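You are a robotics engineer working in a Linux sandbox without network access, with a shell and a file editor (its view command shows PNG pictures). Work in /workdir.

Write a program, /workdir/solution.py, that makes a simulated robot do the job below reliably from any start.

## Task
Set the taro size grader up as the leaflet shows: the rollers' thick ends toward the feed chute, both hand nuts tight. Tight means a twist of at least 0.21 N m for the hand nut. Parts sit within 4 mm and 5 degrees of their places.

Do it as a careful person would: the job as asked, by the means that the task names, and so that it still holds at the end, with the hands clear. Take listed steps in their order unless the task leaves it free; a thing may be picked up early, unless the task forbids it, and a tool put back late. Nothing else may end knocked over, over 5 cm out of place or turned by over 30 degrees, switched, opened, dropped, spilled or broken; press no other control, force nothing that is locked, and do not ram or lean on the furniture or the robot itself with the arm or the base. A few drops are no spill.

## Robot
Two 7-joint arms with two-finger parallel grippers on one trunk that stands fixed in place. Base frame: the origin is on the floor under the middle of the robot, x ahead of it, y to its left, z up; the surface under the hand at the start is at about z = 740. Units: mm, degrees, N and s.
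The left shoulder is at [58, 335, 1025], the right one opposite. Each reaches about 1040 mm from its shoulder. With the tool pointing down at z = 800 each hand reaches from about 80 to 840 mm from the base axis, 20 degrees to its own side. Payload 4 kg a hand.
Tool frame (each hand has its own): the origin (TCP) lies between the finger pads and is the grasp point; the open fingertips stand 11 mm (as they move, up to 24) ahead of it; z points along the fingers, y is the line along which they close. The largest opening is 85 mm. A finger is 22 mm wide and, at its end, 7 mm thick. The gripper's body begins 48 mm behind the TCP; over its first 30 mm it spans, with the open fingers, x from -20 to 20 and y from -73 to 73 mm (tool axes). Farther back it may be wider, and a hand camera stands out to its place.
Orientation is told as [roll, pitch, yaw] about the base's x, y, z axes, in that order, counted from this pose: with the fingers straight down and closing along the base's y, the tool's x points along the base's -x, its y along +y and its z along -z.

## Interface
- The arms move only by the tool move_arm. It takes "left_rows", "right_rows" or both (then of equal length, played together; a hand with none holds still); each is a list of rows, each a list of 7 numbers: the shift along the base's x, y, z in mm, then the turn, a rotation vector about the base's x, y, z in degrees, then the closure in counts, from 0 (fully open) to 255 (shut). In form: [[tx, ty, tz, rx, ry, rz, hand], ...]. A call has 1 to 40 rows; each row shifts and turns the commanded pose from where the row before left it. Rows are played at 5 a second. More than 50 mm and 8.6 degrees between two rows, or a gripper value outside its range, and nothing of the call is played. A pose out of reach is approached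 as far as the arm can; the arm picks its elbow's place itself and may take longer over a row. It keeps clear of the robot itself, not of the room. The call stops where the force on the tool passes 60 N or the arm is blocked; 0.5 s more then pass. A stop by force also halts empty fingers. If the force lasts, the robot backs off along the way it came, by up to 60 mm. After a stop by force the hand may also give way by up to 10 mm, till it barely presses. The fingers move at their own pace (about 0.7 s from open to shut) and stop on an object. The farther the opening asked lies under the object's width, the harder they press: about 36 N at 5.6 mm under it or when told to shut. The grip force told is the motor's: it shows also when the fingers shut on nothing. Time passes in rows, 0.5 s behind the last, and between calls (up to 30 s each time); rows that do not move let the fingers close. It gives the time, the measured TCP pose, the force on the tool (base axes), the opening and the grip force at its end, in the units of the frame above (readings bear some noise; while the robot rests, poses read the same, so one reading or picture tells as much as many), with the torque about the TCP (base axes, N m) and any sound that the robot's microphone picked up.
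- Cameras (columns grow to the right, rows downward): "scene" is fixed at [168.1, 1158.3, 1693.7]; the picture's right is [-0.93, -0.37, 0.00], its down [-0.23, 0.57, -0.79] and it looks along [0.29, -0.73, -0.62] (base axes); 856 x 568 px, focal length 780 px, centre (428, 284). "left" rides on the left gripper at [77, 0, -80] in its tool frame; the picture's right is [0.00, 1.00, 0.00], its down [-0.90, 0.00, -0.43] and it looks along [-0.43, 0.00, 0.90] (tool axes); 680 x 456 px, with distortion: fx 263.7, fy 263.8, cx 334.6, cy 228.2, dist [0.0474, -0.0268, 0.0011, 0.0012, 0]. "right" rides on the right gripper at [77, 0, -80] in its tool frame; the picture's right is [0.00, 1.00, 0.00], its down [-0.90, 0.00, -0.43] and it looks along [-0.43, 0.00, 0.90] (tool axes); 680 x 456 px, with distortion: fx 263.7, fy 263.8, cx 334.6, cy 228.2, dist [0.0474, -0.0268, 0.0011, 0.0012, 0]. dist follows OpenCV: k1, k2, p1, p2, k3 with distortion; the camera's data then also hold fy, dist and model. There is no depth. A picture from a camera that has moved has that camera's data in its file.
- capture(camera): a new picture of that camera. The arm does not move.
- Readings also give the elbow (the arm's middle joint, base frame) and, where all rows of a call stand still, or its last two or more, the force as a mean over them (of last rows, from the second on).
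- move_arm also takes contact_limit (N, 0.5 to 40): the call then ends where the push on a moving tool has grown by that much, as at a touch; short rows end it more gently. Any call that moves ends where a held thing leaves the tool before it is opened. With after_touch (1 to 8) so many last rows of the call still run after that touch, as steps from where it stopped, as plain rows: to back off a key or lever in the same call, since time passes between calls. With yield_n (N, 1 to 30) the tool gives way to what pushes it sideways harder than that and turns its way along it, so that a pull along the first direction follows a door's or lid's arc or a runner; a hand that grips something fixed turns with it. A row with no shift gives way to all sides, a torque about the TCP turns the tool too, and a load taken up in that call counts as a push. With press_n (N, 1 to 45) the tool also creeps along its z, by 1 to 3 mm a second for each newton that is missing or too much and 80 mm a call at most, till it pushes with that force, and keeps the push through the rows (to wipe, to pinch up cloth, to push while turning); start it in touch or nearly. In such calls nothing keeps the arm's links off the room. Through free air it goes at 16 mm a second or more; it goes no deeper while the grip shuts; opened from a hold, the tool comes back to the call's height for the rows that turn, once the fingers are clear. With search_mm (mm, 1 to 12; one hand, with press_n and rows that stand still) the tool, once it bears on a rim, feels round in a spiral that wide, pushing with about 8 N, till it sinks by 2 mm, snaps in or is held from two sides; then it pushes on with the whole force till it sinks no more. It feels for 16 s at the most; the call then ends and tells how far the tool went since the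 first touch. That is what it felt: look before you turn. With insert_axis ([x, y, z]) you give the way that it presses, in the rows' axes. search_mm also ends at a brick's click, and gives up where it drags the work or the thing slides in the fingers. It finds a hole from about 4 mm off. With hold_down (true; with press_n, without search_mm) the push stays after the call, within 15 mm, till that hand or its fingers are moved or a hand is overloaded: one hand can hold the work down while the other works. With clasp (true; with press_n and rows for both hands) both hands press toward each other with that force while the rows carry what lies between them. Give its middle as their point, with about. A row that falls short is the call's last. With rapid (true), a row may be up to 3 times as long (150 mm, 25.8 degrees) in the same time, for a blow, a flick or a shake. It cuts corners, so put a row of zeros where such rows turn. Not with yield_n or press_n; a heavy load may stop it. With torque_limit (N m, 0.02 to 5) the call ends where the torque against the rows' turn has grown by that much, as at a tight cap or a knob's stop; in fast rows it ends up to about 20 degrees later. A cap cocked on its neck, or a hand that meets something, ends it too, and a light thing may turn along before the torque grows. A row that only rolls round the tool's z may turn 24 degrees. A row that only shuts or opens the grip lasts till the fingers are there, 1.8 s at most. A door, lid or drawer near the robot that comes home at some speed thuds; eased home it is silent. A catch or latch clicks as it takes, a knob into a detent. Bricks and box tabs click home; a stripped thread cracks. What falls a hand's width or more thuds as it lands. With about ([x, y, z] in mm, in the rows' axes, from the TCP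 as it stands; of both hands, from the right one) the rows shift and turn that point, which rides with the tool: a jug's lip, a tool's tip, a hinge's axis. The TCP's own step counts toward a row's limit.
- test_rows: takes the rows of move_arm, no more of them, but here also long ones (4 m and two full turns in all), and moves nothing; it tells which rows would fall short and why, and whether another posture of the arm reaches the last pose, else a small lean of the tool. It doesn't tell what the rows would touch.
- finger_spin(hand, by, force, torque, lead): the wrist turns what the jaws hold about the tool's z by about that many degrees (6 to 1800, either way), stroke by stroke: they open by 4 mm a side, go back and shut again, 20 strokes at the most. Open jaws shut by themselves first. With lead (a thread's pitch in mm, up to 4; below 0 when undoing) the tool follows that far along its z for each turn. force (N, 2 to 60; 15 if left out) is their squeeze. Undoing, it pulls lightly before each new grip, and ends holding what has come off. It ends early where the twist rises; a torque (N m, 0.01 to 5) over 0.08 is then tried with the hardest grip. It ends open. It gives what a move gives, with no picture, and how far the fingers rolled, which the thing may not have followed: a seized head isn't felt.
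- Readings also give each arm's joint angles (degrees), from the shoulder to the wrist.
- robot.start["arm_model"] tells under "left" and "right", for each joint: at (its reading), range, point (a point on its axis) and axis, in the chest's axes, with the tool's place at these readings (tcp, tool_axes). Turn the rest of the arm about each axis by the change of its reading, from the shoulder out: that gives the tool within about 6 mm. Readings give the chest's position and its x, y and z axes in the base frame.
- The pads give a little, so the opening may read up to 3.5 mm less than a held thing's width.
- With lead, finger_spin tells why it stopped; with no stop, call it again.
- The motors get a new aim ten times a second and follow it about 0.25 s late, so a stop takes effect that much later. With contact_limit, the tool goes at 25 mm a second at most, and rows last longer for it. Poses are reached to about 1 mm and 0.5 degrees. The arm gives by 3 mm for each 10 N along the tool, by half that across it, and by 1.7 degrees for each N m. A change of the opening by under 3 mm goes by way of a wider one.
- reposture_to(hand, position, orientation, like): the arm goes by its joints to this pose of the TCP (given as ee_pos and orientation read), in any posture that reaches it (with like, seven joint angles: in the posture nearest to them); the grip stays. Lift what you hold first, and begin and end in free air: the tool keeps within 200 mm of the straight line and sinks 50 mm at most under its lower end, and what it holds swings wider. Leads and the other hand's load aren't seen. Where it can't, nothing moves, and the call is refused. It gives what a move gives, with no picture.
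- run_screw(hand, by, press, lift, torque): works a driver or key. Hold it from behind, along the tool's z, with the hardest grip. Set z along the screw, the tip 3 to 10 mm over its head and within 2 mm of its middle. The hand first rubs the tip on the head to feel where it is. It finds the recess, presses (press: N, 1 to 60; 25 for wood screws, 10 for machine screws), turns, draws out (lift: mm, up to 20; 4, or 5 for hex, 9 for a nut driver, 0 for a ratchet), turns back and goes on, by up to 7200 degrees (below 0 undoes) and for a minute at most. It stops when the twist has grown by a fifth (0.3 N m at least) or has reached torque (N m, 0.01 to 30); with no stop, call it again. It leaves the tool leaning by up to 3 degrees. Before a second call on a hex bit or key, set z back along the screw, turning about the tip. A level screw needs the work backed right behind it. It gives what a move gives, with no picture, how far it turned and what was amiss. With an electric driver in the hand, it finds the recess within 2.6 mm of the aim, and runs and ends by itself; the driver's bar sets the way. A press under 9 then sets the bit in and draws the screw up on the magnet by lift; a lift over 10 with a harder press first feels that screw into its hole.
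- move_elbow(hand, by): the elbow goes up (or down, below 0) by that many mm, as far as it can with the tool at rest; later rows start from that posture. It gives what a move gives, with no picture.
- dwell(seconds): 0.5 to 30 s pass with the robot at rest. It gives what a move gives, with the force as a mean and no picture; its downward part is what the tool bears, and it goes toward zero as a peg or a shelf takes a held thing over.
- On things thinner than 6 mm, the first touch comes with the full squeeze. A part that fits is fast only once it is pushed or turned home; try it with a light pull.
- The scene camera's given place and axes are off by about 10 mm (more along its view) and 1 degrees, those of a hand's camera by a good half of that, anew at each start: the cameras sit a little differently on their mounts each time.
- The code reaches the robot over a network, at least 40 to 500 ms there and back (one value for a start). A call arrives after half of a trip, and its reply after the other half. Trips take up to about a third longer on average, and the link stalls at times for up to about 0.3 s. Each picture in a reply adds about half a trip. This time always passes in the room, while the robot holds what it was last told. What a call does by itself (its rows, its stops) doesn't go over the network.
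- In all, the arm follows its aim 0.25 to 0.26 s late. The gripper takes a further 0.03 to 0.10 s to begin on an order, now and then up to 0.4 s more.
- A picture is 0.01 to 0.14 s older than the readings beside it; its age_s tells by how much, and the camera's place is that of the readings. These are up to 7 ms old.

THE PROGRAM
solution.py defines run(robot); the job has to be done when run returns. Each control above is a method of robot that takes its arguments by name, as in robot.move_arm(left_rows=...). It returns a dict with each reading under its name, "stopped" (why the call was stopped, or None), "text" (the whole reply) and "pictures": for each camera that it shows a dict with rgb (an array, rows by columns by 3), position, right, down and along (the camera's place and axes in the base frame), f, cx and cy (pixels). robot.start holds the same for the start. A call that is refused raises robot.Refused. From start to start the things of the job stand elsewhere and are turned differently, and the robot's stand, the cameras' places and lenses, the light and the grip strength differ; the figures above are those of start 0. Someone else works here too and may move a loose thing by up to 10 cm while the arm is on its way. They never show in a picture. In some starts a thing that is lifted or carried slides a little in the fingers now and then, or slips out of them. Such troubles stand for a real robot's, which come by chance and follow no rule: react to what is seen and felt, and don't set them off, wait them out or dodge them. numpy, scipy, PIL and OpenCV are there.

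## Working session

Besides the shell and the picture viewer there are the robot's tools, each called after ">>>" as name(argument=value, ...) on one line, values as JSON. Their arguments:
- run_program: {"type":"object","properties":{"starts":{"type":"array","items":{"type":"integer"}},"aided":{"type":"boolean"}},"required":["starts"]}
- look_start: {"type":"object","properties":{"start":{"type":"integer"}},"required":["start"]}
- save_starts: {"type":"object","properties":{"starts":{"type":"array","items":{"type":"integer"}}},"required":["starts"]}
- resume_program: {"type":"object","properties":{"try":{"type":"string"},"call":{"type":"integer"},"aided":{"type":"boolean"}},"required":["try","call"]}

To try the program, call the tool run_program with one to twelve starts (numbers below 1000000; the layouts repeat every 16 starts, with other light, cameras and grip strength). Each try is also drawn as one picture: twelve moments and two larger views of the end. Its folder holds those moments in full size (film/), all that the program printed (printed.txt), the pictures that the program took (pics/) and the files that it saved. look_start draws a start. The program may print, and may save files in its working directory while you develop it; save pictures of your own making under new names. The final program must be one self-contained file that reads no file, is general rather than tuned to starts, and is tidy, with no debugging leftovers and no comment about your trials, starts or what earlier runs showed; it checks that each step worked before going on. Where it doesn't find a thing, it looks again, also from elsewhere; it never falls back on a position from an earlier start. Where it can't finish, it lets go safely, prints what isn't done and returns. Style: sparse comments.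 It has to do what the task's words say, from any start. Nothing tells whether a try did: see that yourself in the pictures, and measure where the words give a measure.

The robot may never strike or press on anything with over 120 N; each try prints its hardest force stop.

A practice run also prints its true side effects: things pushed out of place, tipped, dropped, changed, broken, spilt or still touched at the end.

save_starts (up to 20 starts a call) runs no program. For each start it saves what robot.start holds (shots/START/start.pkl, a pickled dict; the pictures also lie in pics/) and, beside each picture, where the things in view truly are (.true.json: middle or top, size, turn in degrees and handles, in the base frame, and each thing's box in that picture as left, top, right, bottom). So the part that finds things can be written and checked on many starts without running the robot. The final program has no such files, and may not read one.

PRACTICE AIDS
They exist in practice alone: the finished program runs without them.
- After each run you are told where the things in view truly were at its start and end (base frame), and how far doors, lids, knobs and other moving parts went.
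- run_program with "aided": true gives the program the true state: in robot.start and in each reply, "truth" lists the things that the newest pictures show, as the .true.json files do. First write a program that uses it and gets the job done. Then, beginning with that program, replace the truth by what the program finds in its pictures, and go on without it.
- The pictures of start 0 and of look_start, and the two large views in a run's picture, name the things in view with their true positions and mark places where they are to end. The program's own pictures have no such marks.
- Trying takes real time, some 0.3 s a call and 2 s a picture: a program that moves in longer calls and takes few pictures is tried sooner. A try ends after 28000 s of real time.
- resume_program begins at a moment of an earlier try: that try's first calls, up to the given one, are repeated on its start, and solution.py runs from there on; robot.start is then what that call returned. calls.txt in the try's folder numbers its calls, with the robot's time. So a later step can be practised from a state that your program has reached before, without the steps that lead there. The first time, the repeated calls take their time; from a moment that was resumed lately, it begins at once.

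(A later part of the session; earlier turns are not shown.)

```bash
cd /workdir && cat src/g_scene.py src/h_plan.py
```

```text
# ---------------------------------------------------------------- what stands where

SURE, FAIR = 0.8, 0.52
COARSE, FINE = (16, 10, 6, 4, 2.5, 2), (4, 2.5, 2, 2)
AS_BOLTED = np.array([0.5, 0.5, 0.3, 0.01, 0.01, 0.08])
HELD_FAST = np.array([0.25, 0.3, 0.25, 0.3, 0.3, 0.3])
SLID = np.array([6, 0.4, 6, 0.8, 8, 0.8])
SET_DOWN = np.array([5, 5, 3, 3, 3, 5.0])
SEATED = np.array([1.5, 1.5, 1, 1, 1, 1.0])
Rating = namedtuple("Rating", "score pose")


def better(first, second):
    return second if second.score > first.score else first


class Setback(Exception):
    """A step did not work out and has to be planned anew."""


class Surprise(Setback):
    """Things have been moved."""


class Scene:
    def __init__(self, graders):
        """Each arm sees the grader at a slightly different place."""
        grader = graders["left"] @ twist(untwist(inv(graders["left"]) @ graders["right"]) / 2)
        self.graders, self.grader, self.limits = graders, grader, None
        self.sights, self.walls, self.rest = [(GRADER, grader)], [], []
        self.steps = [[Part(kind, grader @ goal) for kind, goal in step] for step in STEPS]
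        self.parts = [part for step in self.steps for part in step]

    def blockers(self, without=None):
        return self.sights + [(p.model, p.pose) for p in self.parts if p is not without and p.pose is not None]

    def obstacles(self, without=None):
        return self.blockers(without) + self.rest + self.walls

    def fixtures(self):
        return self.sights + self.rest + self.walls

    def goal_for(self, part, hand):
        return self.graders[hand] @ inv(self.grader) @ part.goal

    def missing(self):
        return [part for part in self.parts if part.pose is None]

    def find_surroundings(self, views):
        leaflet = find_leaflet(best_views(LEAFLET, self.grader @ at(x=130), views, [], 6), self.grader)
        if leaflet is not None:
            self.sights = [(GRADER, self.grader), (LEAFLET, leaflet)]
        self.limits = find_bench(views, self.grader, self.sights)
        self.walls = [(WALL, self.grader @ at(x=self.limits[1, 0])),
                      (WALL, self.grader @ at(y=self.limits[0, 1], yaw=-90))]
        return leaflet is not None

    def rate(self, part, pose, views, spread, reaches):
        """Fits the part near this pose; gives how well it agrees with the pictures, and the pose."""
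        blockers = self.blockers(part)
        views = best_views(part.model, pose, views, blockers)
        found = fit(part.model, pose, views, spread, reaches, blockers)
        contrast = colour_contrast(part.model, found.pose, views, blockers)
        trace('  rate', part.kind.name, len(reaches), untwist(found.pose), 'm %.2f w %.2f c %.2f n %d' % (found.match, found.weakest, contrast, found.count), 'delta', untwist(inv(pose) @ found.pose))
        return Rating((found.match + found.weakest + contrast) / 3 * (found.count > 15), found.pose)

    def measure(self, part, guesses, views, spread=ON_TABLE):
        """The part's pose, from the best of the guesses; None if it is not to be seen there."""
        best, views = Rating(0, guesses[0]), best_views(part.model, guesses[0], views, self.blockers(part))
        for guess in guesses:
            if best.score < SURE:
                best = better(best, self.rate(part, guess, views, spread, COARSE))
        for guess in [guesses[0]] + [moved(best.pose, 3 * side) for side in (X, -X, Y, -Y)]:
            if 0.3 < best.score < SURE:
                best = better(best, self.rate(part, guess, views, spread, FINE))
        return best.pose if best.score > FAIR else None

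    def confirm(self, part, view):
        """Measures a part anew, and loses track of loose ones that are gone. Tells whether all is as it was."""
        spread = ON_TABLE if part.lies_flat() else SET_DOWN
        pose = self.measure(part, [part.pose @ slip for slip in part.kind.mistaken], [view], spread)
        gone = [other for other in self.parts if other is not part and self.has_gone(other, view)]
        unchanged = pose is not None and part.shift_to(pose) < 6 and not gone
        for other in gone + [part] * (pose is None):
            other.lose()
        part.pose = pose
        return unchanged

    def has_gone(self, part, view):
        if part.fitted or part.pose is None:
            return False
        outline = view.silhouette(part.model.solids, part.pose)
        shown = outline * view.unhidden(self.blockers(part))
        if shown.sum() < max(300, 0.6 * outline.sum()):
            return False
        share = view.likeness(part.model.colour_name)[shown > 0].mean()
        trace('  there', part.kind.name, '%.2f' % share, shown.sum())
        return share < 0.2

    def verify(self, part, views):
        """Tells whether a part sits in its place; else notes where it is, if it is near."""
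        close = self.rate(part, part.pose, views, SEATED, FINE)
        if close.score < SURE:
            loose = self.rate(part, part.pose, views, SET_DOWN, COARSE)
            close = loose if loose.score > close.score + 0.05 else close
        if close.score < 0.45:
            part.lose()
            return False
        shift, part.pose = part.shift_to(close.pose), part.pose if part.shift_to(close.pose) < 3.5 else close.pose
        trace('VERIFY', part.kind.name, '%.2f %.1f' % (close.score, shift))
        return shift < 3.5

    def seat(self, part, hand, view):
        """The part's place as this hand sees it from close by."""
        found = fit(GRADER, self.graders[hand], [view], AS_BOLTED, (3, 2, 2), self.blockers()[1:], at(*part.goal[:3, 3]))
        trace('   local grader', (found.pose @ inv(self.grader) @ part.goal - part.goal)[:3, 3], 'prior', (self.graders[hand] @ inv(self.grader) @ part.goal - part.goal)[:3, 3], found.match, found.count)
        return (found.pose if found.match > 0.5 else self.graders[hand]) @ inv(self.grader) @ part.goal

    def in_hand(self, part, view, pads):
        """Where a held part is: it can slide between the pads and turn about the line between them."""
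        blockers = self.blockers(part)
        fast = fit(part.model, part.pose, [view], HELD_FAST, (3, 2, 2), blockers, pads)
        trace('  fast', part.kind.name, untwist(inv(part.pose) @ fast.pose), 'm %.2f w %.2f n %d' % fast[1:])
        if fast.match + fast.weakest > 1.3:
            return fast.pose
        guesses = [pads @ turn(Y, angle) @ inv(pads) @ part.pose for angle in (0, 8, -8, 18, -18, 30, -30)]
        slid = max((fit(part.model, guess, [view], SLID, (8, 5, 3, 2, 2), blockers, pads) for guess in guesses),
                   key=lambda f: f.match + f.weakest / 2)
        trace('  slid', part.kind.name, untwist(inv(part.pose) @ slid.pose), 'm %.2f w %.2f n %d' % slid[1:])
        best = slid if slid.match > fast.match + 0.08 else fast
        return best.pose if best.match > 0.5 else None

    def search(self, views):
        """Looks for the parts whose place is not known."""
        for kind in CUPS + [ROLLER, CHUTE, BAR, NUT]:
            for rest in kind.rests:
                missing = [part for part in self.missing() if part.kind is kind]
                if not missing:
                    break
                masks = [view.unhidden(self.blockers()) for view in views]
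                for _, guess in footprints(kind.model, rest, views, masks, self.grader, self.limits):
                    if missing and gap(kind.model, guess, self.blockers(), 0) > -6:
                        pose = self.measure(missing[0], [guess @ slip for slip in kind.mistaken], views)
                        if pose is not None and gap(kind.model, pose, self.blockers(), 0) > -4:
                            missing.pop(0).pose = pose
        for part in self.missing():
            if part.last_pose is not part.goal and part.last_pose[2, 3] > TABLE + 3:
                part.pose = self.measure(part, [part.last_pose, part.goal], views, SET_DOWN)
        rollers = [part.pose for part in self.parts if part.kind is ROLLER and part.pose is not None]
        if len(rollers) == 2 and not self.rest:
            self.rest = [(ROLLER_REST, at(*sum(rollers)[:2, 3] / 2, TABLE, heading(rollers[0][:, 0])))]


# ---------------------------------------------------------------- planning

Move = namedtuple("Move", "arm grasp source target")
ABOVE_LOOSE_THINGS = TABLE + 64
OPEN_AIR = 12.0


def cheapest(options, extra):
    """The option with the least cost, of (cost, option) pairs whose extra cost is dear to work out."""
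    best = (np.inf, None)
    for cost, option in sorted(options, key=lambda pair: pair[0]):
        if cost >= best[0]:
            break
        best = min(best, (cost + extra(option), option), key=lambda pair: pair[0])
    return best


def let_go_opening(grasp):
    return round(grasp.width + 7)


class Hand:
    """A gripper, with the load (model, pose in the tool's frame) that it may hold, among obstacles."""

    def __init__(self, arm, obstacles, opening, load=None):
        self.arm, self.obstacles = arm, obstacles + arm.neighbour
        self.bodies = [(hand_model(round(opening)), SAME)] + ([load] if load else [])

    def bottom(self, T):
        return min(carry(T @ grip, model.corners)[:, 2].min() for model, grip in self.bodies)

    def room(self, T, enough=OPEN_AIR):
        posture = self.arm.posture(T)
        links = np.vstack([along_line(posture.elbow, posture.wrist, 30), along_line(posture.wrist, T[:3, 3], 30)[:3]])
        for model, pose in self.obstacles:
            enough = min(enough, model.clearance(carry(inv(pose), links), 120) - 55)
        for model, grip in self.bodies:
            enough = gap(model, T @ grip, self.obstacles, enough)
        return enough

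    def in_the_open(self, T):
        return self.bottom(T) > ABOVE_LOOSE_THINGS and self.room(T) >= OPEN_AIR

    def way_out(self, T, direction, least=30):
        """The first pose on a straight line from T that is in the open."""
        for distance in np.arange(least, 240, 10):
            out = self.arm.within_reach(moved(T, direction * distance))
            if self.in_the_open(out):
                return out
        return None

    def crowding(self, T, out, least):
        """What it costs to go from T to out; infinite with less room than least."""
        room = OPEN_AIR
        for pose in [T] + glide(T, out, step=16)[:-1]:
            room = self.room(pose, room)
            if room < least:
                return np.inf
        return ((OPEN_AIR - room) / 6) ** 2

    def route(self, goal):
        """A path that clears everything, and carries a load no higher than it must."""
        options = [self.path(goal, bow) for bow in ((0, 100, 200) if len(self.bodies) > 1 else (0,))]
        options = list(filter(None, options))
        for bow in (100, 200, 300, -80):
            options = options or list(filter(None, [self.path(goal, bow)]))
        if not options:
            raise Setback("no clear way for the hand")
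        return min(options, key=lambda path: sum(self.bottom(T) - TABLE - 30 for T in path))

    def path(self, goal, bow):
        """A glide that swings toward the robot by bow and rises over what is in the way."""
        arm, start = self.arm, self.arm.aim
        margin = min(self.room(start), self.room(goal)) - 1
        line = [start] + arm.sweep(start, goal)
        share = np.linspace(0, 1, len(line))
        line = [moved(T, -X * bow * np.sin(np.pi * s)) for T, s in zip(line, share)]
        line = [start] + [T for a, b in zip(line, line[1:]) for T in glide(a, b, step=30)]

        def raised(T, z):
            return arm.within_reach(moved(T, (0, 0, z - T[2, 3])))

        def clear(T):
            return arm.posture(T).span > SHORTEST_SPAN - 10 and self.room(T) >= margin

        heights = []
        for k, T in enumerate(line):
            z = T[2, 3] + ABOVE_LOOSE_THINGS - self.bottom(T)
            heights.append(max(z, T[2, 3]) if len(self.bodies) == 1 or k in (0, len(line) - 1) else z)
        heights = np.array(heights)
        while heights.max() < TABLE + 460:
            profile = np.minimum(np.maximum.accumulate(heights), np.maximum.accumulate(heights[::-1])[::-1])
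            steps = np.cumsum([0] + [norm((a - b)[:2, 3]) + 4 for a, b in zip(line, line[1:])])
            profile = (profile - 1.5 * abs(steps[:, None] - steps)).max(1)
            poses = [raised(T, z) for T, z in zip(line, profile)]
            blocked = [k for k, T in enumerate(poses) if not clear(T) or not clear(glide(poses[max(k - 1, 0)], T, step=16)[0])]
            if not blocked:
                path = [T for a, b in zip([start] + poses, poses + [goal]) for T in glide(a, b, step=36)]
                return path if all(clear(T) for T in path) else None
            for k in blocked:
                heights[k] = profile[k] + 15
                while heights[k] < TABLE + 460 and not clear(raised(line[k], heights[k])):
                    heights[k] += 15
                heights[max(k - 1, 0)] = max(heights[max(k - 1, 0)], heights[k] - 20)
        return None


def viewpoint(arm, scene, centre, distance, earlier):
    """A pose from which the hand's camera sees a point, and from another side than in the earlier views."""
    hand, options = Hand(arm, scene.obstacles(), 85), []
    sides = [unit(view.pose()[:3, 3] - centre) for view in earlier]
    for yaw, tilt, extra in itertools.product(range(0, 360, 30), (25, 10, -10), (0, 50)):
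        T = arm.within_reach(pointing(centre, yaw) @ turn(Y, -tilt) @ at(-25, 0, -distance - extra))
        eye = (T @ CAMERA_MOUNT)[:3, 3]
        apart = min((angle_between(eye - centre, side) for side in sides), default=45)
        cost = arm.strain(T) / 2 + abs(arm.posture(T).roll - arm.roll) / 120 + extra / 60 + max(45 - apart, 0) / 8
        options.append((cost, (T, eye)))

    def hindrance(option):
        T, eye = option
        if not hand.in_the_open(T):
            return np.inf
        return 5 * any(model.hides(carry(inv(pose), centre[None] + 8 * Z), carry(inv(pose), eye))[0] for model, pose in scene.sights)

    best = cheapest(options, hindrance)[1]
    return best and best[0]


class Planner:
    """Chooses arm and grasp for one part, and a place to change them if no single one will do."""

    def __init__(self, scene, arms, part, obstacles=None):
        self.scene, self.arms, self.part = scene, arms, part
        self.obstacles = scene.obstacles(part) if obstacles is None else obstacles
        self.known = {}

    def crowding(self, arm, grasp, pose, taking):
        opening, tool = grasp.opening if taking else let_go_opening(grasp), pose @ grasp.tool
        key = (arm.hand, opening, taking, (tool.round(1) + 0.0).tobytes())
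            self.known[key] = np.inf
            empty = Hand(arm, self.obstacles + [(self.part.model, pose)] * taking, opening)
            shut = Hand(arm, self.obstacles, grasp.width)
            loaded = Hand(arm, self.obstacles, grasp.width, (self.part.model, inv(grasp.tool)))
            least = 2 if taking else 1.5
            if min(empty.bottom(tool), shut.bottom(tool)) > TABLE + 0.8 and empty.room(tool) >= least:
                back, up = empty.way_out(tool, -tool[:3, 2]), loaded.way_out(tool, Z)
                if back is not None and up is not None and arm.strain(up) < np.inf:
                    self.known[key] = (empty.crowding(tool, back, least) + shut.crowding(moved(tool, 4 * Z), up, 1) / 4
                                       + (angle_between(up[:3, 2], tool[:3, 2]) / 2) ** 2)

    def can_put(self, arm, grasp, target):
        tool = target @ grasp.tool
        hand = Hand(arm, self.obstacles, grasp.width)
        return (hand.room(tool) > -2 and hand.bottom(tool) > TABLE - 2
                and angle_between(arm.within_reach(tool)[:3, 2], tool[:3, 2]) < 2.5)

    def sources(self, arm, grasp):
        """The ways in which the arm can reach the part with this grasp."""
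        poses = [self.part.pose @ alike for alike in self.part.kind.alike]
        options = [(arm.strain(pose @ grasp.tool, 50), pose) for pose in poses if (pose @ grasp.tool)[2, 2] < -0.55]
        return [(cost + self.part.reluctance(arm, grasp), pose) for cost, pose in options if cost < np.inf]

    def seatings(self):
        upright = [g for g in self.part.kind.grasps if self.part.kind is not NUT or g.tool[2, 2] < -0.999]
        options = [(grasp.cost + arm.strain(self.part.goal @ grasp.tool, 30), Move(arm, grasp, None, self.part.goal))
                   for arm in self.arms for grasp in upright]
        return [option for option in options if option[0] < np.inf]

    def direct(self):
        options = [(cost + more, move._replace(source=pose)) for cost, move in self.seatings()
                   for more, pose in self.sources(move.arm, move.grasp)]

        def extra(move):
            cost = self.crowding(move.arm, move.grasp, move.target, False)
            return cost if cost == np.inf else cost + self.crowding(move.arm, move.grasp, move.source, True)

        return cheapest(options, extra)

    def best_few(self, options, taking, count):
        found = []
        for cost, move in sorted(options, key=lambda pair: pair[0]):
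            if len(found) >= count and cost > found[count - 1][0]:
                break
            tool = move.source @ move.grasp.tool if taking else move.target @ move.grasp.tool
            if not any(move.arm is other.arm and norm(tool - same) < 0.01 for _, other, same in found):
                cost += self.crowding(move.arm, move.grasp, move.source if taking else move.target, taking)
                if cost < np.inf:
                    found = sorted(found + [(cost, move, tool)], key=lambda entry: entry[0])
        return [entry[:2] for entry in found[:count]]

    def takings(self, count=5):
        return [pair for arm in self.arms for pair in self.best_few(
            [(grasp.cost + cost, Move(arm, grasp, pose, None)) for grasp in self.part.kind.grasps
             for cost, pose in self.sources(arm, grasp)], True, count)]

    def free_places(self):
        """Bare spots on the bench in front of the robot, the handiest first."""
        scene, model = self.scene, self.part.model
        spots = level(np.mgrid[280:640:35, -420:460:35].reshape(2, -1).T, TABLE)
        local = carry(inv(scene.grader), spots)[:, :2]
        border = model.radius + 30
        spots = spots[((local > scene.limits[0] + border) & (local < scene.limits[1] - border)).all(1)]
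        detour = norm(spots - self.part.pose[:3, 3], axis=1) + 1.5 * norm(spots - self.part.goal[:3, 3], axis=1)
        narrow = min(model.high[:2] - model.low[:2]) / 2 + 30
        return [(cost / 400, spot) for cost, spot in sorted(zip(detour, spots.tolist()))
                if min(m.clearance(carry(inv(T), np.array([spot]) + 8 * Z), narrow) for m, T in self.obstacles) >= narrow]

    def place_between(self, firsts, lasts, rest):
        """The best of the first moves to a bare spot from which one of the last grasps can take the part."""
        def strained(moves, pose):
            return min(((cost + m.arm.strain(pose @ m.grasp.tool, 50), m._replace(target=pose)) for cost, m in moves),
                       key=lambda pair: pair[0], default=(0.0, None))

        def extra(moves):
            first, last = moves
            if gap(self.part.model, first.target, self.obstacles, 30) < 30:
                return np.inf
            return (self.crowding(first.arm, first.grasp, first.target, False)
                    + (self.crowding(last.arm, last.grasp, last.target, True) if last else 0))

        best, tried = (np.inf, None), 0
        for cost, spot in self.free_places():
            options = []
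            for pose in (at(*spot, yaw) @ rest for yaw in range(0, 360, 30)):
                first = strained(firsts, pose)
                last = min((strained(lasts, pose @ alike) for alike in self.part.kind.alike[::3]), key=lambda pair: pair[0])
                options.append((cost + first[0] + last[0], (first[1], last[1])))
            found = cheapest([option for option in options if option[0] < best[0]], extra)
            if found[0] < best[0]:
                best = (found[0], found[1][0])
            tried += best[1] is not None
            if tried > 12:
                break
        return best

    def staged(self):
        firsts, lasts = self.takings(), self.best_few(self.seatings(), False, 8)
        return self.place_between(firsts, lasts, self.part.kind.rests[0])[1] if firsts and lasts else None

    def put_aside(self, arm, grasp):
        """A bare spot for a part that is held."""
        for rest in self.part.kind.rests:
            move = self.place_between([(0, Move(arm, grasp, None, None))], [], rest)[1]
            if move:
                return move.target
        raise Setback("there is nowhere to put it")
```

```bash
cd /workdir && cat src/i_job.py; cat dev/rec.py dev/run1.py dev/build.sh dev/tr.sh dev/ctx.sh dev/j.py dev/v.py
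```

```text
# ---------------------------------------------------------------- the job

TIGHT, PITCH = 0.38, 1.25
MOST_SETBACKS = 12


def check(stopped):
    if stopped:
        raise Setback(stopped)


class Job:
    def __init__(self, robot):
        self.robot = robot
        self.arms = [Arm(robot, hand) for hand in HANDS]
        for arm, other in zip(self.arms, self.arms[::-1]):
            arm.neighbour = other.body()
        self.scene, self.busy = None, self.arms[0]
        self.held = self.grasp = None

    # moving and looking

    def hand(self, arm, opening=0):
        load = (self.held.model, inv(self.grasp.tool)) if self.held and arm is self.busy else None
        return Hand(arm, self.scene.obstacles(self.held) if self.scene else [], max(arm.opening, opening), load)

    def go(self, arm, goal, opening=None):
        """Moves one hand, once the other is out of the way."""
        if goal is None:
            raise Setback("there is no room for the hand")
        if arm is not self.busy:
            self.travel(self.busy, self.busy.parking)
        self.busy = arm
        self.travel(arm, goal, opening)

    def travel(self, arm, goal, opening=None):
        poses = self.hand(arm, opening or 0).route(goal) if self.scene else arm.sweep(arm.aim, goal)
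        check(arm.travel(poses, opening, most_turn=45 if arm.side < 0 else 100))

    def withdraw(self, direction, least=30):
        """Moves the hand carefully out into the open."""
        arm = self.busy
        out = self.hand(arm).way_out(arm.aim, direction, least)
        out = arm.within_reach(moved(arm.aim, direction * least)) if out is None else out
        poses = glide(arm.aim, out, step=12, turn_step=3)
        check(arm.play(poses[:1], rest=0, contact_limit=15) or arm.play(poses[1:]))

    def look_from(self, arm, pose):
        self.go(arm, arm.within_reach(pose), 85)
        return arm.look()

    def look_at(self, arm, centre, distance, earlier):
        """Adds a view of a point to the earlier ones, if the hand can get to see it."""
        pose = viewpoint(arm, self.scene, centre, distance, earlier[-3:])
        return earlier if pose is None else earlier + [self.look_from(arm, pose)]

    def survey(self, shift):
        """Finds the grader, corrects both cameras' mounts on it, and finds all else."""
        views, close, self.scene = [], [], None
        for arm in self.arms[::-1]:
            arm.mount[:] = 0
            self.travel(arm, moved(arm.aim, Z * max(1040 - arm.aim[2, 3], 0)))
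            self.travel(arm, arm.parking)
        for arm in self.arms:
            views.append(self.look_from(arm, moved(arm.parking, (60, -50 * arm.side, 0))))
            for x, y, z in ((680, 330, 1060), (540, 60, 1080)):
                close.append(self.look_from(arm, pointing((x - shift, arm.side * (y - shift), z), 180, (0, -25))))
            grader = find_grader(close[-2:]) if arm is self.arms[0] else grader
            if grader is None:
                raise Setback("the grader is not to be seen")
            for y, yaw, lean in ((-40, 90, 12), (120, 0, 5), (200, -90, 8), (330, 0, 0)):
                close.append(self.look_from(arm, grader @ pointing((-50, arm.side * y, 225), 180 + arm.side * yaw, (0, -lean))))
            views.append(self.look_from(arm, pointing((380, arm.side * 60, 1030), 180, (0, -10))))
        grader = fit(GRADER, grader, close, reaches=(10, 10, 6, 4, 2.5), calibrate=True).pose
        own = {arm.hand: fit(GRADER, grader, [v for v in close if v.mount is arm.mount], reaches=(2.5, 2, 2), calibrate=True)
               for arm in self.arms}
        scene = Scene({hand: found.pose for hand, found in own.items()})
        trace('grader', untwist(scene.grader), [a.mount for a in self.arms], [(untwist(f.pose), f.match) for f in own.values()])
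        if min(found.match for found in own.values()) < 0.5 or not scene.find_surroundings(views + close):
            raise Setback("the grader and its leaflet are not seen clearly")
        scene.search(views + close)
        self.scene = scene

    def look_round(self, part):
        """Looks for a part from several sides of where it last was, then all over the bench."""
        scene, views, part.sought = self.scene, [], True
        last = carry(part.last_pose, part.model.centre)
        corner, size = scene.limits[0], scene.limits[1] - scene.limits[0]
        bench = carry(scene.grader, level(corner + size * np.mgrid[0.2:0.8:3j, 0.1:0.9:5j].reshape(2, -1).T, 0))
        for spot in [last] * 4 + sorted(bench, key=lambda point: norm(point - last)):
            arm = min(self.arms, key=lambda a: norm(a.shoulder - spot) - 100 * (a is self.busy))
            views = self.look_at(arm, np.r_[spot[:2], TABLE + 30], 210, views)
            if len(views) > 1:
                scene.search(views[-6:])
            if part.pose is not None:
                return

    def look_closely(self, part):
        """Checks from two sides that a fitted part sits in its place."""
        arm, centre = self.busy, carry(part.pose, part.model.centre)
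        views = [arm.look()] if norm(arm.pose[:3, 3] - centre) < 100 + part.model.radius else []
        for _ in range(2 - len(views)):
            views = self.look_at(arm, centre, 70 + 0.4 * part.model.radius, views)
        part.fitted = self.scene.verify(part, views)

    def unconfirmed(self, parts):
        """Those of the fitted parts that pictures from above do not show in their places."""
        views = []
        for y in (-140, 30, 200):
            views = self.look_at(self.busy, carry(self.scene.grader, np.array([-20, y, 100])), 170, views)
        ratings = [self.scene.rate(part, part.pose, views, SEATED, FINE) for part in parts]
        return [part for part, seen in zip(parts, ratings) if seen.score < 0.4 or part.shift_to(seen.pose) > 3.5]

    # handling a part

    def grip(self, part, move):
        arm, grasp, part.pose = move.arm, move.grasp, move.source
        tool = part.pose @ grasp.tool
        self.go(arm, Hand(arm, self.scene.obstacles(), grasp.opening).way_out(tool, -tool[:3, 2], 45), grasp.opening)
        if not self.scene.confirm(part, arm.look()):
            raise Surprise("things are not where they were")
        tool = part.pose @ grasp.tool
        near = tool @ at(z=-32)
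        check(arm.feel(near) or arm.settle(near, 1.5 * part.kind.play))
        stopped = arm.feel(tool, step=3)
        trace('at grasp', untwist(inv(tool) @ arm.pose))
        if stopped and norm((arm.pose - tool)[:3, 3]) > 3:
            part.lose()
            raise Setback(stopped)
        arm.settle(tool, 1.5 * part.kind.play)
        miss = untwist(inv(tool) @ arm.pose)
        arm.play([], opening=0, rest=3)
        trace('closed', arm.opening, arm.force, miss)
        if not arm.holds(grasp.width):
            part.lose()
            arm.play([], opening=grasp.opening, rest=3)
            raise Setback("the fingers did not close on it")
        self.held, self.grasp = part, grasp._replace(tool=grasp.tool @ twist(miss * (1, 0, 1, 0, 1, 0)))

    def check_hold(self, view):
        """Measures how the part sits in the fingers. Gives how far it has slid; None if that is not to be seen."""
        arm, part = self.busy, self.held
        part.pose = arm.pose @ inv(self.grasp.tool)
        pose = self.scene.in_hand(part, view, arm.pose @ at(z=fingertip(self.grasp.width) - 10))
        if pose is None:
            return None
        slid, part.pose, self.grasp = part.shift_to(pose), pose, self.grasp._replace(tool=inv(pose) @ arm.pose)
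        return slid

    def hover(self, target):
        """Carries the part to above its target. Gives a view of it there; None if it does not show the part."""
        arm = self.busy
        for _ in range(3):
            if not Planner(self.scene, self.arms, self.held).can_put(arm, self.grasp, target):
                raise Setback("it has slid too far in the fingers")
            self.go(arm, self.hand(arm).way_out(target @ self.grasp.tool, Z))
            view = arm.look()
            slid = self.check_hold(view)
            if slid is None or slid < 5:
                break
        return None if slid is None else view

    def set_down(self, target):
        arm, part = self.busy, self.held
        self.hover(target)
        tool = target @ self.grasp.tool
        if not arm.feel(moved(tool, 5 * Z), limit=4):
            check(arm.press(2.5, tool[2, 3]))
        if not arm.holds(self.grasp.width):
            raise Setback("it has left the fingers")
        self.let_go(target)
        self.scene.confirm(part, arm.look())

    def seat(self):
        """Lowers the held part into its place, and lets it feel its way in where it catches."""
        arm, part = self.busy, self.held
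        depth = 9.5 if part.kind is NUT else 2.5
        for _ in range(3):
            view = self.hover(part.goal)
            if view is None:
                raise Setback("it is not in the fingers as it was")
            target = self.scene.seat(part, arm.hand, view)
            tool = target @ self.grasp.tool
            over, floor = moved(tool, Z * (part.kind.entry + 3)), tool[2, 3]
            if over[2, 3] < arm.aim[2, 3] - 30:
                check(arm.settle(moved(tool, Z * (arm.aim[2, 3] - floor)), 1.2))
            check(arm.feel(over) or arm.settle(over, part.kind.play, 1.2 * part.model.radius))
            trace('over', (arm.pose - over)[:3, 3], untwist(inv(over) @ arm.pose)[3:], arm.force)
            check(arm.press(2.5, floor))
            trace('down', (arm.pose - tool)[:3, 3], untwist(inv(tool) @ arm.pose)[3:], arm.force, self.robot.last[arm.hand + '_torque'])
            if arm.pose[2, 3] > floor + depth:
                if part.kind in (BAR, NUT) and arm.pose[2, 3] > floor + part.kind.entry - 6:
                    check(arm.play([], rest=3, press_n=6, search_mm=4, insert_axis=[0, 0, -1]) or arm.press(2.5, floor))
                else:
                    check(arm.press(3, floor, yield_n=1))
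                trace('yielded', (arm.pose - tool)[:3, 3], untwist(inv(tool) @ arm.pose)[3:], arm.force, self.robot.last[arm.hand + '_torque'])
            if arm.pose[2, 3] < floor + depth and arm.holds(self.grasp.width):
                return target
            self.withdraw(Z, 10)
        raise Setback("it does not go in")

    def tighten(self, target):
        """Spins the nut down until the twist is reached, and tries that twist once more."""
        arm, part, axis = self.busy, self.held, target[:3, 3]
        part.pose, self.held = target, None
        centred = pointing(np.r_[axis[:2], arm.pose[2, 3]], yaw_and_lean(arm.pose)[0])
        if norm(untwist(inv(centred) @ arm.pose)) > 2.5:
            arm.play([], opening=42, rest=3)
            check(arm.feel(centred) or arm.settle(centred, 0.8))
        reached = 0
        for _ in range(7):
            reply = arm.read(self.robot.finger_spin(hand=arm.hand, by=90 if reached else 720, torque=TIGHT, lead=PITCH))
            arm.closure = closure_for(arm.opening)
            trace('spin', (arm.pose - target @ self.grasp.tool)[:3, 3], arm.opening, arm.force, arm.roll)
            if reply["stopped"] and "torque asked" not in reply["stopped"]:
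                break
            reached = reached + 1 if reply["stopped"] else 0
            if reached == 2:
                return
        part.lose()
        raise Setback("the nut does not tighten")

    def let_go(self, target=None):
        arm, part, self.held = self.busy, self.held, None
        arm.play([], opening=max(let_go_opening(self.grasp), arm.opening), rest=3)
        trace('opened', arm.opening, arm.force)
        if part:
            part.pose = target
        self.withdraw(-arm.pose[:3, 2], 45)

    def carry_out(self, part, move):
        on_stud = part.kind is NUT and norm((part.pose - part.goal)[:2, 3]) < 4 and part.shift_to(part.goal) < 10
        self.grip(part, move)
        if not on_stud:
            self.withdraw(Z)
            trace('lifted', move.arm.opening, move.arm.force, self.robot.last[move.arm.hand + '_torque'])
        if move.target is not part.goal and not on_stud:
            return self.set_down(move.target)
        target = self.scene.goal_for(part, move.arm.hand) if on_stud else self.seat()
        if part.kind is NUT:
            self.tighten(target)
        part.fitted = True
        self.let_go(target)
        self.look_closely(part)

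    def clear_hands(self):
        """After a setback: sets down what is still held, and gets the hand into the open."""
        arm, part = self.busy, self.held
        if part:
            arm.play([], rest=3)
            part.pose = arm.pose @ inv(self.grasp.tool)
            if not arm.holds(self.grasp.width):
                self.held = None
                part.lose()
                self.withdraw(Z, 60)
        if self.held:
            try:
                self.withdraw(Z, 10)
                self.check_hold(arm.look())
                self.set_down(Planner(self.scene, self.arms, part).put_aside(arm, self.grasp))
            except Setback:
                if self.held and arm.holds(self.grasp.width):
                    arm.feel(moved(arm.aim, Z * (TABLE - self.hand(arm).bottom(arm.aim))), limit=4)
                    part.pose = arm.pose @ inv(self.grasp.tool)
                    self.let_go(part.pose)
                    part.lose()
                raise
        elif not self.hand(arm).in_the_open(arm.aim):
            self.withdraw(-arm.pose[:3, 2])
        if arm.flipped:
            check(arm.play([arm.within_reach(moved(arm.aim, Z * max(1120 - arm.aim[2, 3], 0)))]))
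            arm.unwind()

    # the steps

    def next_move(self, step):
        """The next part to take, and what to do with it."""
        scene, waiting = self.scene, [part for part in step if not part.fitted]
        loose = [part for part in scene.parts if not part.fitted and part.pose is not None]

        def planner(part, obstacles=None):
            return Planner(scene, self.arms, part, obstacles)

        def aside(parts):
            return ((part, planner(part).staged()) for part in parts)

        def shut_in(part):
            after = [(p.model, p.goal if p in step else p.pose) for p in scene.parts if p is not part and p.pose is not None]
            return not planner(part, after + scene.fixtures()).takings(1)

        def in_the_way(other):
            return any(planner(part, [o for o in scene.obstacles(part) if o[1] is not other.pose]).takings(1)
                       for part in waiting if other is not part and not planner(part).takings(1))

        def direct():
            if len(waiting) == 2 and waiting[0].kind is waiting[1].kind:
                totals = []
                for _ in range(2):
                    waiting[0].pose, waiting[1].pose = waiting[1].pose, waiting[0].pose
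                    totals.append(sum(min(planner(part).direct()[0], 30) + 100 * (norm((part.pose - other.goal)[:3, 3]) < 40)
                                      for part, other in zip(waiting, waiting[::-1])))
                if totals[0] < totals[1]:
                    waiting[0].pose, waiting[1].pose = waiting[1].pose, waiting[0].pose
            for part in waiting:
                yield part, planner(part).direct()[1]

        early = (part for part in loose if part not in step and len(waiting) == len(step) and shut_in(part))
        for part, move in itertools.chain(aside(early), direct(), aside(waiting), aside(filter(in_the_way, loose))):
            if move:
                return part, move
        for part in waiting:
            part.lose()
        raise Setback("no grasp reaches it")

    def advance(self, step):
        """Does the next piece of a step. Tells whether the step is done."""
        if all(part.fitted for part in step):
            for part in self.unconfirmed(step):
                self.look_closely(part)
            return all(part.fitted for part in step)
        for part in self.scene.missing():
            if part.pose is None and (part in step or not part.sought):
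                self.look_round(part)
            if part.pose is None and part in step:
                raise Setback(f"the {part.kind.name} is not to be seen")
        part, move = self.next_move(step)
        trace('PLAN', part.kind.name, move.arm.hand, 'seat' if move.target is part.goal else 'stage', fmt(move.source @ move.grasp.tool), '->', fmt(move.target @ move.grasp.tool), move.grasp.opening)
        try:
            self.carry_out(part, move)
        except Setback as setback:
            part.failed += [(move.arm.hand, move.grasp.tool)] * (not isinstance(setback, Surprise))
            raise
        return False

    def attempt(self, action, *arguments):
        try:
            return action(*arguments)
        except (Setback, self.robot.Refused) as setback:
            trace('SETBACK', setback)
            self.robot.capture(camera='scene')
            print("setback:", str(setback).split(";")[0])
            return False

    def do_step(self, step):
        for _ in range(2 * len(step) + MOST_SETBACKS):
            if self.attempt(lambda: self.clear_hands() or self.advance(step)):
                return True
        return False

    def work(self):
        """Gives what is left undone."""
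        for shift in (0, 50, -40):
            if self.scene is None:
                self.attempt(self.survey, shift)
        if self.scene is None:
            return ["everything: the grader was not found"]
        if all(self.do_step(step) for step in self.scene.steps[FIRST_STEP:]):
            doubts = self.attempt(self.unconfirmed, self.scene.parts[FIRST_STEP and 6:]) or []
        else:
            doubts = []
        for _ in range(4):
            if self.attempt(lambda: self.clear_hands() or self.travel(self.busy, self.busy.parking) or True):
                break
        return ([f"{part.kind.name} is not fitted" for part in self.scene.parts if not part.fitted]
                + [f"{part.kind.name} is no longer seen in its place" for part in doubts])


# ---- development only
import pickle, time, traceback
np.set_printoptions(precision=2, suppress=True, linewidth=250)
_T = open('trace.txt', 'w'); _R = []
def trace(*a):
    print(f'[{_R[0].n} t={_R[0].last["t"]:.0f} cpu={time.process_time():.0f}]' if _R else '', *a, file=_T, flush=True)
def fmt(T):
    y, l = yaw_and_lean(T); return '(%d,%d,%d y%d l%d,%d)' % (*T[:3, 3], y, *l)
FIRST_STEP = 0
class Recorder:
    def __init__(s, robot):
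        s._r = robot; s.start = robot.start; s.Refused = robot.Refused; s.log = []; s.last = robot.start
        s._f = open('log.pkl', 'wb'); s._put('start', {}, robot.start); s.n = 0; _R.append(s)
    def _put(s, name, kw, reply):
        r = dict(reply)
        r['pictures'] = {c: {k: v for k, v in p.items() if k != 'rgb'} for c, p in reply.get('pictures', {}).items()}
        pickle.dump((name, kw, r), s._f); s._f.flush()
    def __getattr__(s, name):
        def call(**kw):
            reply = getattr(s._r, name)(**kw); s.n += 1
            s._put(name, kw, reply)
            if name != 'capture': s.last = reply
            extra = [l for l in reply.get('text', '').split('\n') if l and not l.startswith(('left_', 'right_', 't:', 'chest', 'left joints allow', 'right joints allow', 'truth'))]
            if name == 'move_elbow': extra = [l for l in extra if 'out of reach' not in l]
            if name != 'capture' and (extra or reply.get('stopped')):
                trace('   *', name, {k: v for k, v in kw.items() if not k.endswith('rows')}, ' | '.join(extra).replace('; the commanded pose now lies on the row\'s line, as far along as the tool got', '').replace('the force on the tool changed by as much as was asked', 'touch'))
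            return reply
        return call
def run(robot):
    try:
        print(Job(Recorder(robot)).work())
    except Exception:
        trace(traceback.format_exc()); print(traceback.format_exc()[-300:])
#!/bin/bash
# usage: build.sh [extra files...]  -> solution.py
cd /workdir; cat src/[a-y]_*.py "$@" > solution.py; python3 -m py_compile solution.py && wc -l solution.py
#!/bin/bash
# tr.sh run [from-call] [to-call]
awk -v a=${2:-0} -v b=${3:-9999} '/^\[/{n=substr($1,2)+0} /^\[/ && n>=a && n<=b' /workdir/runs/$1/trace.txt | sed 's/ t=[0-9]* cpu=[0-9]*//; s/  */ /g; s/keeper //; s/hand nut/nut/; s/\[ /[/g' | cut -c1-${W:-190}
#!/bin/bash
# ctx.sh run [lines-before] : context of each setback
grep -v "   rate \|   there \|local grader" /workdir/runs/$1/trace.txt | sed 's/ t=[0-9]* cpu=[0-9]*//; s/  */ /g; s/keeper //; s/hand nut/nut/; s/\[ /[/g; s/; the commanded pose is now the measured one//; s/np.float64//g' | grep -B${2:-6} -m ${3:-9} SETBACK | cut -c1-${W:-170}
import sys,pickle,numpy as np
run,hand,a,b=sys.argv[1],sys.argv[2],int(sys.argv[3]),int(sys.argv[4])
f=open(f'/workdir/runs/{run}/log.pkl','rb')
for n in range(b+1):
    name,kw,r=pickle.load(f)
    if n<a: continue
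    if name=='capture': print(n,'capture',kw['camera']); continue
    rows=kw.get(hand+'_rows',[]); I=lambda v:' '.join('%d'%round(x) for x in v)
    print(n,name[5:],len(rows),'d',I(np.sum(rows,0)[:6]) if rows else '','| pos',I(r[hand+'_ee_pos']),'| ori',I(r[hand+'_orientation']),'| j',I(r[hand+'_joint angles']),'| elb',I(r[hand+'_elbow']),'| w',r[hand+'_grip_width'],(r.get('stopped') or '')[:90])
import sys
exec(open('dev/lib.py').read())
ims=[]
for a in sys.argv[2:]:
    run,n=a.split(':'); run=glob.glob(f'runs/{run}')[0]; L=load_log(run)
    p=list(L[int(n)][2]['pictures'].values())[0]; im=cv2.resize(with_rgb(p)['rgb'],(680,456)); cv2.putText(im,a,(4,16),0,.5,(255,255,0),1); ims.append(im)
sheet(ims,int(sys.argv[1]))
```

```bash
cd /workdir && cat dev/lib.py dev/tjob.py dev/tplan.py; ls runs; ls runs/016_start40 | head -30
```

```text
import pickle, glob, os
_src=''.join(open(f).read() for f in sorted(glob.glob('/workdir/src/[a-y]_*.py')))
open('/tmp/_sol.py','w').write(_src)
exec(compile(_src,'/tmp/_sol.py','exec'))
def overlay(view,items,scale=2,blockers=(),crop=None):
    im=cv2.resize(np.clip(view.rgb*170,0,255).astype(np.uint8),None,fx=scale,fy=scale,interpolation=cv2.INTER_CUBIC)
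    cl=cv2.resize(view.clear(),None,fx=scale,fy=scale); cs,_=cv2.findContours(cl,cv2.RETR_LIST,cv2.CHAIN_APPROX_NONE); cv2.drawContours(im,cs,-1,(0,90,255),1)
    U=[]
    for m,T in items:
        idx,uv,n,b=visible_edges(view,m,T,blockers)
        if not len(idx): continue
        off,st=find_edges(view,m.colour[idx],uv,n,b,2); U.append(uv)
        for p,o,s,bb in zip(uv,off,st,b):
            q=((p+.5)*scale-.5)*16
            cv2.circle(im,(int(q[0]),int(q[1])),14,((0,255,0) if bb else (0,255,255)) if abs(o)<1 and s>.02 else (255,0,255),-1,cv2.LINE_AA,4)
    if crop and U:
        U=np.vstack(U)*scale; c=(U.min(0)+U.max(0))/2
        im=cv2.getRectSubPix(im,crop,(float(int(c[0]))+.5,float(int(c[1]))+.5))
    elif crop: im=cv2.resize(im,crop)
    return im
def sheet(ims,cols,path='/tmp/a.png'):
    ims=list(ims)
    while len(ims)%cols: ims.append(np.zeros_like(ims[0]))
    cv2.imwrite(path,np.vstack([np.hstack(ims[i:i+cols]) for i in range(0,len(ims),cols)])[...,::-1])
def load005():
    S=pickle.load(open('/workdir/runs/005_start0/shots.pkl','rb'))
    names=sorted(glob.glob('/workdir/runs/005_start0/pics/*_left.png'))[1:]+sorted(glob.glob('/workdir/runs/005_start0/pics/*_right.png'))[1:]
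    M={h:np.zeros(7) for h in HANDS}
    return {int(n.split('/')[-1][:3]):View(s['pic'],M[s['hand']],s['w']) for n,s in zip(names,S)},M
def fit_dims(build,d,free,poses,views,blockers=(),iters=4,sig=2.0,spread=ON_TABLE,calibrate=False,reaches=(3,2,2)):
    """poses: list of pose, views: list of list"""
    d=dict(d)
    for it in range(iters):
        m=build(d); A=[];R=[];W=[]
        for k,(T,vs) in enumerate(zip(poses,views)):
            r=fit(m,T,vs,spread,reaches,blockers,calibrate=calibrate); poses[k]=r.pose
        ms=[]
        for key in free:
            m2=build({**d,key:d[key]+0.01})
            from scipy.spatial import cKDTree
            f=lambda q:np.c_[q.points,q.along,q.first,q.second]
            dist,j=cKDTree(f(m2)).query(f(m)); dp=(m2.points[j]-m.points)/0.01; dp[dist>0.03]=0
            ms.append(dp)
        for T,vs in zip(poses,views):
            for v in vs:
                idx,uv,n,b=visible_edges(v,m,T,blockers)
                if not len(idx): continue
                off,st=find_edges(v,m.colour[idx],uv,n,b,2.5)
                A.append(np.array([((v.project(carry(T,m.points[idx]+0.01*dp[idx]))-uv)*n).sum(1)/0.01 for dp in ms]).T); R.append(off); W.append(ramp(st,.015,.15))
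        A=np.vstack(A);R=np.concatenate(R);W=np.concatenate(W); x=np.zeros(len(free))
        for sc in (1.5,1,.6,.6):
            w=W/(1+((R-A@x)/sc)**2); H=A.T@(A*w[:,None])+np.eye(len(free))/sig**2; x=np.linalg.solve(H,A.T@(w*R))
        for key,dx in zip(free,x): d[key]=round(float(d[key]+dx),2)
        print(it,'match',round(r.match,3),'rms',np.sqrt((w*(R-A@x)**2).sum()/w.sum()).round(3),'maxstep',abs(x).max().round(2))
    print(d); return d

import json
from PIL import Image
def load_log(run):
    out=[]
    with open(run+'/log.pkl','rb') as f:
        while True:
            try: out.append(pickle.load(f))
            except (EOFError,pickle.UnpicklingError): break
    files=[p for p in sorted(glob.glob(run+'/pics/*.png'),key=lambda p:int(p.split('/')[-1].split('_')[0])) if not p.split('/')[-1].startswith('000_')]
    k=0
    for name,kw,r in out:
        for c,p in r.get('pictures',{}).items():
            if name=='start': p['file']=f'{run}/pics/000_{c}.png'
            else: p['file']=files[k] if k<len(files) else None; k+=1
    return out
def with_rgb(p): return {**p,'rgb':np.array(Image.open(p['file']).convert('RGB'))}
def load_views(run,M=None):
    M=M or {h:np.zeros(7) for h in HANDS}; V={}; last=None
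    for n,(name,kw,r) in enumerate(load_log(run)):
        if name!='capture': last=r
        elif kw['camera']!='scene':
            h=kw['camera']; v=View(with_rgb(r['pictures'][h]),M[h],last[h+'_grip_width']); v.hand=h; v.last=last; v.truth=r.get('truth'); V[n]=v
    return V,M
np.set_printoptions(precision=2,suppress=True,linewidth=180)
def survey(run):
    V,M=load_views(run); vs=list(V.values())
    T=find_grader([vs[2],vs[1]])
    r=fit(GRADER,T,vs[1:7]+vs[9:15],reaches=(10,6,4,2.5,2),calibrate=True)
    return V,M,r
def trace(*a): print(*a)
class FakeRobot:
    def __init__(s,run):
        s.log=load_log(run); s.n=0; s.start=s._get(0); s.last=s.start; s.Refused=RuntimeError
    def _get(s,n):
        r=dict(s.log[n][2]); r['pictures']={c:with_rgb(p) for c,p in r['pictures'].items()}; return r
    def __getattr__(s,name):
        def call(**kw):
            s.n+=1
            if s.n>=len(s.log): raise EOFError('end of log')
            assert s.log[s.n][0]==name,(s.n,name,s.log[s.n][0])
            r=s._get(s.n)
            if name!='capture': s.last=r
            return r
        return call
import re
def run_state(run):
    """grader pose and mounts from a run's trace"""
    line=[l for l in open(run+'/trace.txt') if '] grader ' in l][0]
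    g=[np.array(list(map(float,re.split('[ ,]+',x.strip())))) for x in re.findall(r'\[([-0-9., e]+)\]',line)]
    return twist(g[0]),dict(zip(HANDS,g[1:3]))
KINDS={'green grade cup':CUPS[3],'yellow grade cup':CUPS[2],'orange grade cup':CUPS[1],'red grade cup':CUPS[0],'stepped roller':ROLLER,'keeper bar':BAR,'hand nut':NUT,'feed chute':CHUTE}
def true_parts(truth):
    out=[]
    for t in truth:
        if t['name'] in KINDS:
            k=KINDS[t['name']]; T=at(*t['centre'],t['yaw']+90)@at(*-k.model.centre); out.append((k,T,t['tilt']))
    return out
# offline run of Job.next_move + routes
import time,sys
exec(open('dev/tplan.py').read().split("if __name__")[0])
def trace(*a): pass
for run in S:
    if len(sys.argv)>1 and run.split('start')[1] not in sys.argv[1:]: continue
    sc,arms=make(run); job=Job.__new__(Job); job.scene,job.arms=sc,arms; out=[]; t=time.time()
    r=[p.pose for p in sc.parts if p.kind is ROLLER]; sc.rest=[(ROLLER_REST, at(*sum(r)[:2, 3] / 2, TABLE, heading(r[0][:, 0])))]
    for step in sc.steps:
        for _ in range(9):
            if all(p.fitted for p in step): break
            try: part,move=job.next_move(step)
            except Setback as e:
                out.append('NOPLAN '+step[0].kind.name)
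                for p in step: p.pose=p.goal; p.fitted=True
                break
            for a in arms:
                if a is not move.arm: teleport(a,a.parking)
            msg=simulate(sc,part,move); part.fitted=move.target is part.goal
            out.append(part.kind.name.split()[-1][:3]+move.arm.hand[0].upper()+('' if part.fitted else '*')+(' FAIL' if 'FAIL' in msg else ':'+msg.split()[3]))
    print(run.split('start')[1],' '.join(out),'cpu %.0f'%(time.time()-t),flush=True)
import time,sys
exec(open('dev/lib.py').read())
S=pickle.load(open('/tmp/scenes.pkl','rb'))
def make(run):
    G,Lf,lim,poses=S[run]
    sc=Scene(dict(left=G,right=G)); sc.sights=[(GRADER,G),(LEAFLET,Lf)]; sc.limits=lim
    sc.walls=[(WALL,G@at(x=lim[1,0])),(WALL,G@at(y=lim[0,1],yaw=-90))]
    for p,T in zip(sc.parts,poses): p.pose=T
    rb=FakeRobot(run); arms=[Arm(rb,h) for h in HANDS]
    for a in arms: teleport(a,a.parking); a.neighbour=arms[a is arms[0]].body()
    return sc,arms
def teleport(a,T): a.pose=a.aim=T; a.roll=a.posture(T).roll
def fmt(T):
    y,l=yaw_and_lean(T); return '(%d,%d,%d y%d l%d,%d)'%(*T[:3,3],y,*l)
def simulate(sc,part,move):
    a,g=move.arm,move.grasp; tool=move.source@g.tool; t3=move.target@g.tool
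    try:
        e=Hand(a,sc.obstacles(),g.opening); back=e.way_out(tool,-tool[:3,2]); r1=e.route(back)
        l=Hand(a,sc.obstacles(part),g.width,(part.model,inv(g.tool))); teleport(a,l.way_out(tool,Z))
        up=l.way_out(t3,Z); r2=l.route(up); part.pose=move.target
        teleport(a,Hand(a,sc.obstacles(),let_go_opening(g)).way_out(t3,-t3[:3,2]))
        b=[l.bottom(T)-TABLE for T in r2]
        return 'routes %d/%d z %d mean %d up %d'%(len(r1),len(r2),max(b),np.mean(b),up[2,3]-t3[2,3])
    except Setback as e: part.pose=move.target; return 'ROUTE FAIL '+str(e)
if __name__=='__main__':
  for run in S:
    if len(sys.argv)>1 and run.split('start')[1] not in sys.argv[1:]: continue
    sc,arms=make(run); print(run)
    for part in sc.parts:
        for _ in range(3):
            t=time.time(); pl=Planner(sc,arms,part); cost,move=pl.direct(); seat=move is not None; t1=time.time()-t
            if not seat: cost,move=0,pl.staged()
            t2=time.time()-t
            if move is None: print('  ',part.kind.name,'NO PLAN',part.pose[:3,3]); part.pose=part.goal; break
            msg=simulate(sc,part,move)
            print('  ',part.kind.name.split()[-1],move.arm.hand,'seat' if seat else 'STAGE','%.1f'%cost,fmt(move.source@move.grasp.tool),'->',fmt(move.target@move.grasp.tool),move.grasp.opening,msg,'cpu %.1f %.1f %.1f'%(t1,t2,time.time()-t),flush=True)
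            if seat: break
003_start14
004_start0
005_start0
006_start0
007_start10
007_start14
007_start15
007_start17
007_start2
007_start3
007_start5
007_start7
008_start0
008_start15
008_start3
008_start7
009_start0
010_start0
010_start2
010_start4
010_start6
010_start8
010_start9
011_start0
011_start2
011_start4
011_start6
011_start8
011_start9
012_start9
013_start9
014_start9
016_start32
016_start35
016_start36
016_start37
016_start39
016_start40
016_start42
016_start46
016_start47
calls.txt
film
film.png
log.pkl
pics
printed.txt
solution.py
trace.txt
```

```bash
cd /workdir && W=200 dev/ctx.sh 016_start40 7 7
```

```text
[54] grader [694.64 24.96 740. -0. -0. 0.02] [array([-0.98, -0.33, -1.6 , -0.49, -0.07, 0.14, -0. ]), array([-0.72, 2.44, 3.25, -0.01, 0.09, 0.31, 0. ])] [(array([695.22, 24.59, 740. , -0. , -0. , 0.0
[54] PLAN red cup right seat (470,-223,795 y166 l-1,-7) -> (693,-65,801 y-179 l0,-7) 22
[56] SETBACK things are not where they were
--
[133] down [-0.14 0.19 10.42] [-0.14 0.33 -0.1 ] [0. -0.8 2.2] [0.09, 0.08, -0.02]
[134] yielded [-0.24 0.29 10.32] [-0.14 0.33 -0.1 ] [-0.7 -0.2 2.5] [0.1, 0.03, 0.0]
[138] fast yellow cup [-0.18 0.11 -0.13 0.12 0.11 -0.05] m 0.63 w 0.37 n 229
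[138] slid yellow cup [-0.18 -0.12 -3.47 0.7 0.3 0.19] m 0.61 w 0.21 n 228
[139] over [0.21 -0.31 1.02] [-0.14 0.26 -0.04] [-0.8 0.2 2.3]
[140] down [0.11 -0.51 11.12] [-0.14 0.16 -0.04] [1.1 1.1 0.1] [0.03, 0.03, -0.03]
[141] yielded [0.21 -0.51 11.02] [-0.14 0.26 -0.04] [0.1 -0.5 2.8] [0.09, 0.04, -0.01]
[143] SETBACK it does not go in
--
[323] down [-0.52 -0.02 -0.42] [-0.12 -0.28 -0.15] [-1.2 -0.4 2.7] [-0.02, 0.02, -0.01]
[324] opened 25.3 [0.1 0. 0.6]
[330] VERIFY bar 0.60 1.0
[330] PLAN bar right seat (399,158,765 y-40 l0,0) -> (624,-154,891 y-179 l0,0) 34
[341] at grasp [-0.03 0.91 0.9 -0. 0.2 0.15]
[343] closed 17.7 [-0.1 0.7 -0.4] [0.6 0.11 0.6 -0.1 0.2 0.15]
[345] * move_arm {} stopped in row 7 (right hand): the held thing left the tool
[345] SETBACK stopped in row 7 (right hand): the held thing left the tool
[357] PLAN bar right seat (351,199,766 y-41 l4,5) -> (691,-154,892 y-179 l0,-7) 34
[365] at grasp [0.56 0.95 -1.04 0.06 0. 0.28]
[367] closed 18.1 [-1. 0.1 0. ] [-0.01 0. -0.1 0.06 0. 0.28]
[369] lifted 18.1 [0. -0.5 0.6] [-0.02, -0.02, 0.03]
[371] * move_arm {} stopped in row 7 (right hand): the held thing left the tool
[371] SETBACK stopped in row 7 (right hand): the held thing left the tool
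[379] PLAN bar left seat (470,-29,767 y70 l21,-7) -> (615,-154,893 y0 l0,-22) 28
[381] * move_arm {} the right upper arm leant on something, up to 55 N | hardest press of base, trunk or arm so far: 53 N | stops so far: 1 | stopped in row 12 (right hand): the arm was blocked (upper
[381] SETBACK stopped in row 12 (right hand): the arm was blocked (upper arm on something outside)
[382] PLAN bar left seat (470,-29,767 y-109 l21,-7) -> (615,-154,893 y-179 l0,-22) 28
[383] * move_arm {} hardest press of base, trunk or arm so far: 53 N | stops so far: 1
[384] * move_elbow {'hand': 'right', 'by': 200} hardest press of base, trunk or arm so far: 53 N | stops so far: 1
[385] * move_elbow {'hand': 'right', 'by': 200} hardest press of base, trunk or arm so far: 53 N | stops so far: 1
[386] * move_elbow {'hand': 'right', 'by': 200} hardest press of base, trunk or arm so far: 53 N | stops so far: 1
[387] * move_arm {} hardest press of base, trunk or arm so far: 53 N | stops so far: 1
[388] * move_arm {} hardest press of base, trunk or arm so far: 53 N | stops so far: 1
[389] SETBACK things are not where they were
--
[407] fast bar [-0.02 -0.3 -0.09 -0.01 0.06 -0.17] m 0.73 w 0.87 n 135
[408] * move_arm {'contact_limit': 6.0} hardest press of base, trunk or arm so far: 53 N | stops so far: 1
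[409] * move_arm {'contact_limit': 6} hardest press of base, trunk or arm so far: 53 N | stops so far: 1
[409] over [-0.22 0.09 0.47] [0.29 -0.26 0.25] [0.3 -0.4 -0.5]
[410] * move_arm {'press_n': 2.5, 'insert_axis': [0, 0, -1]} hardest press of base, trunk or arm so far: 53 N | stops so far: 1
[410] down [-0.02 0.19 20.67] [0.19 -0.16 0.25] [-1.6 0.2 2.5] [-0.03, 0.05, 0.0]
[411] * move_arm {'press_n': 6, 'search_mm': 4, 'insert_axis': [0, 0, -1]} the left tool went since the first touch: [-4.2, -1.1, -22.1] | hardest press of base, trunk or arm so far: 53 N | stops so f
[411] SETBACK stopped in row 3 (left hand): it sank and bears again, or is held from two sides
```

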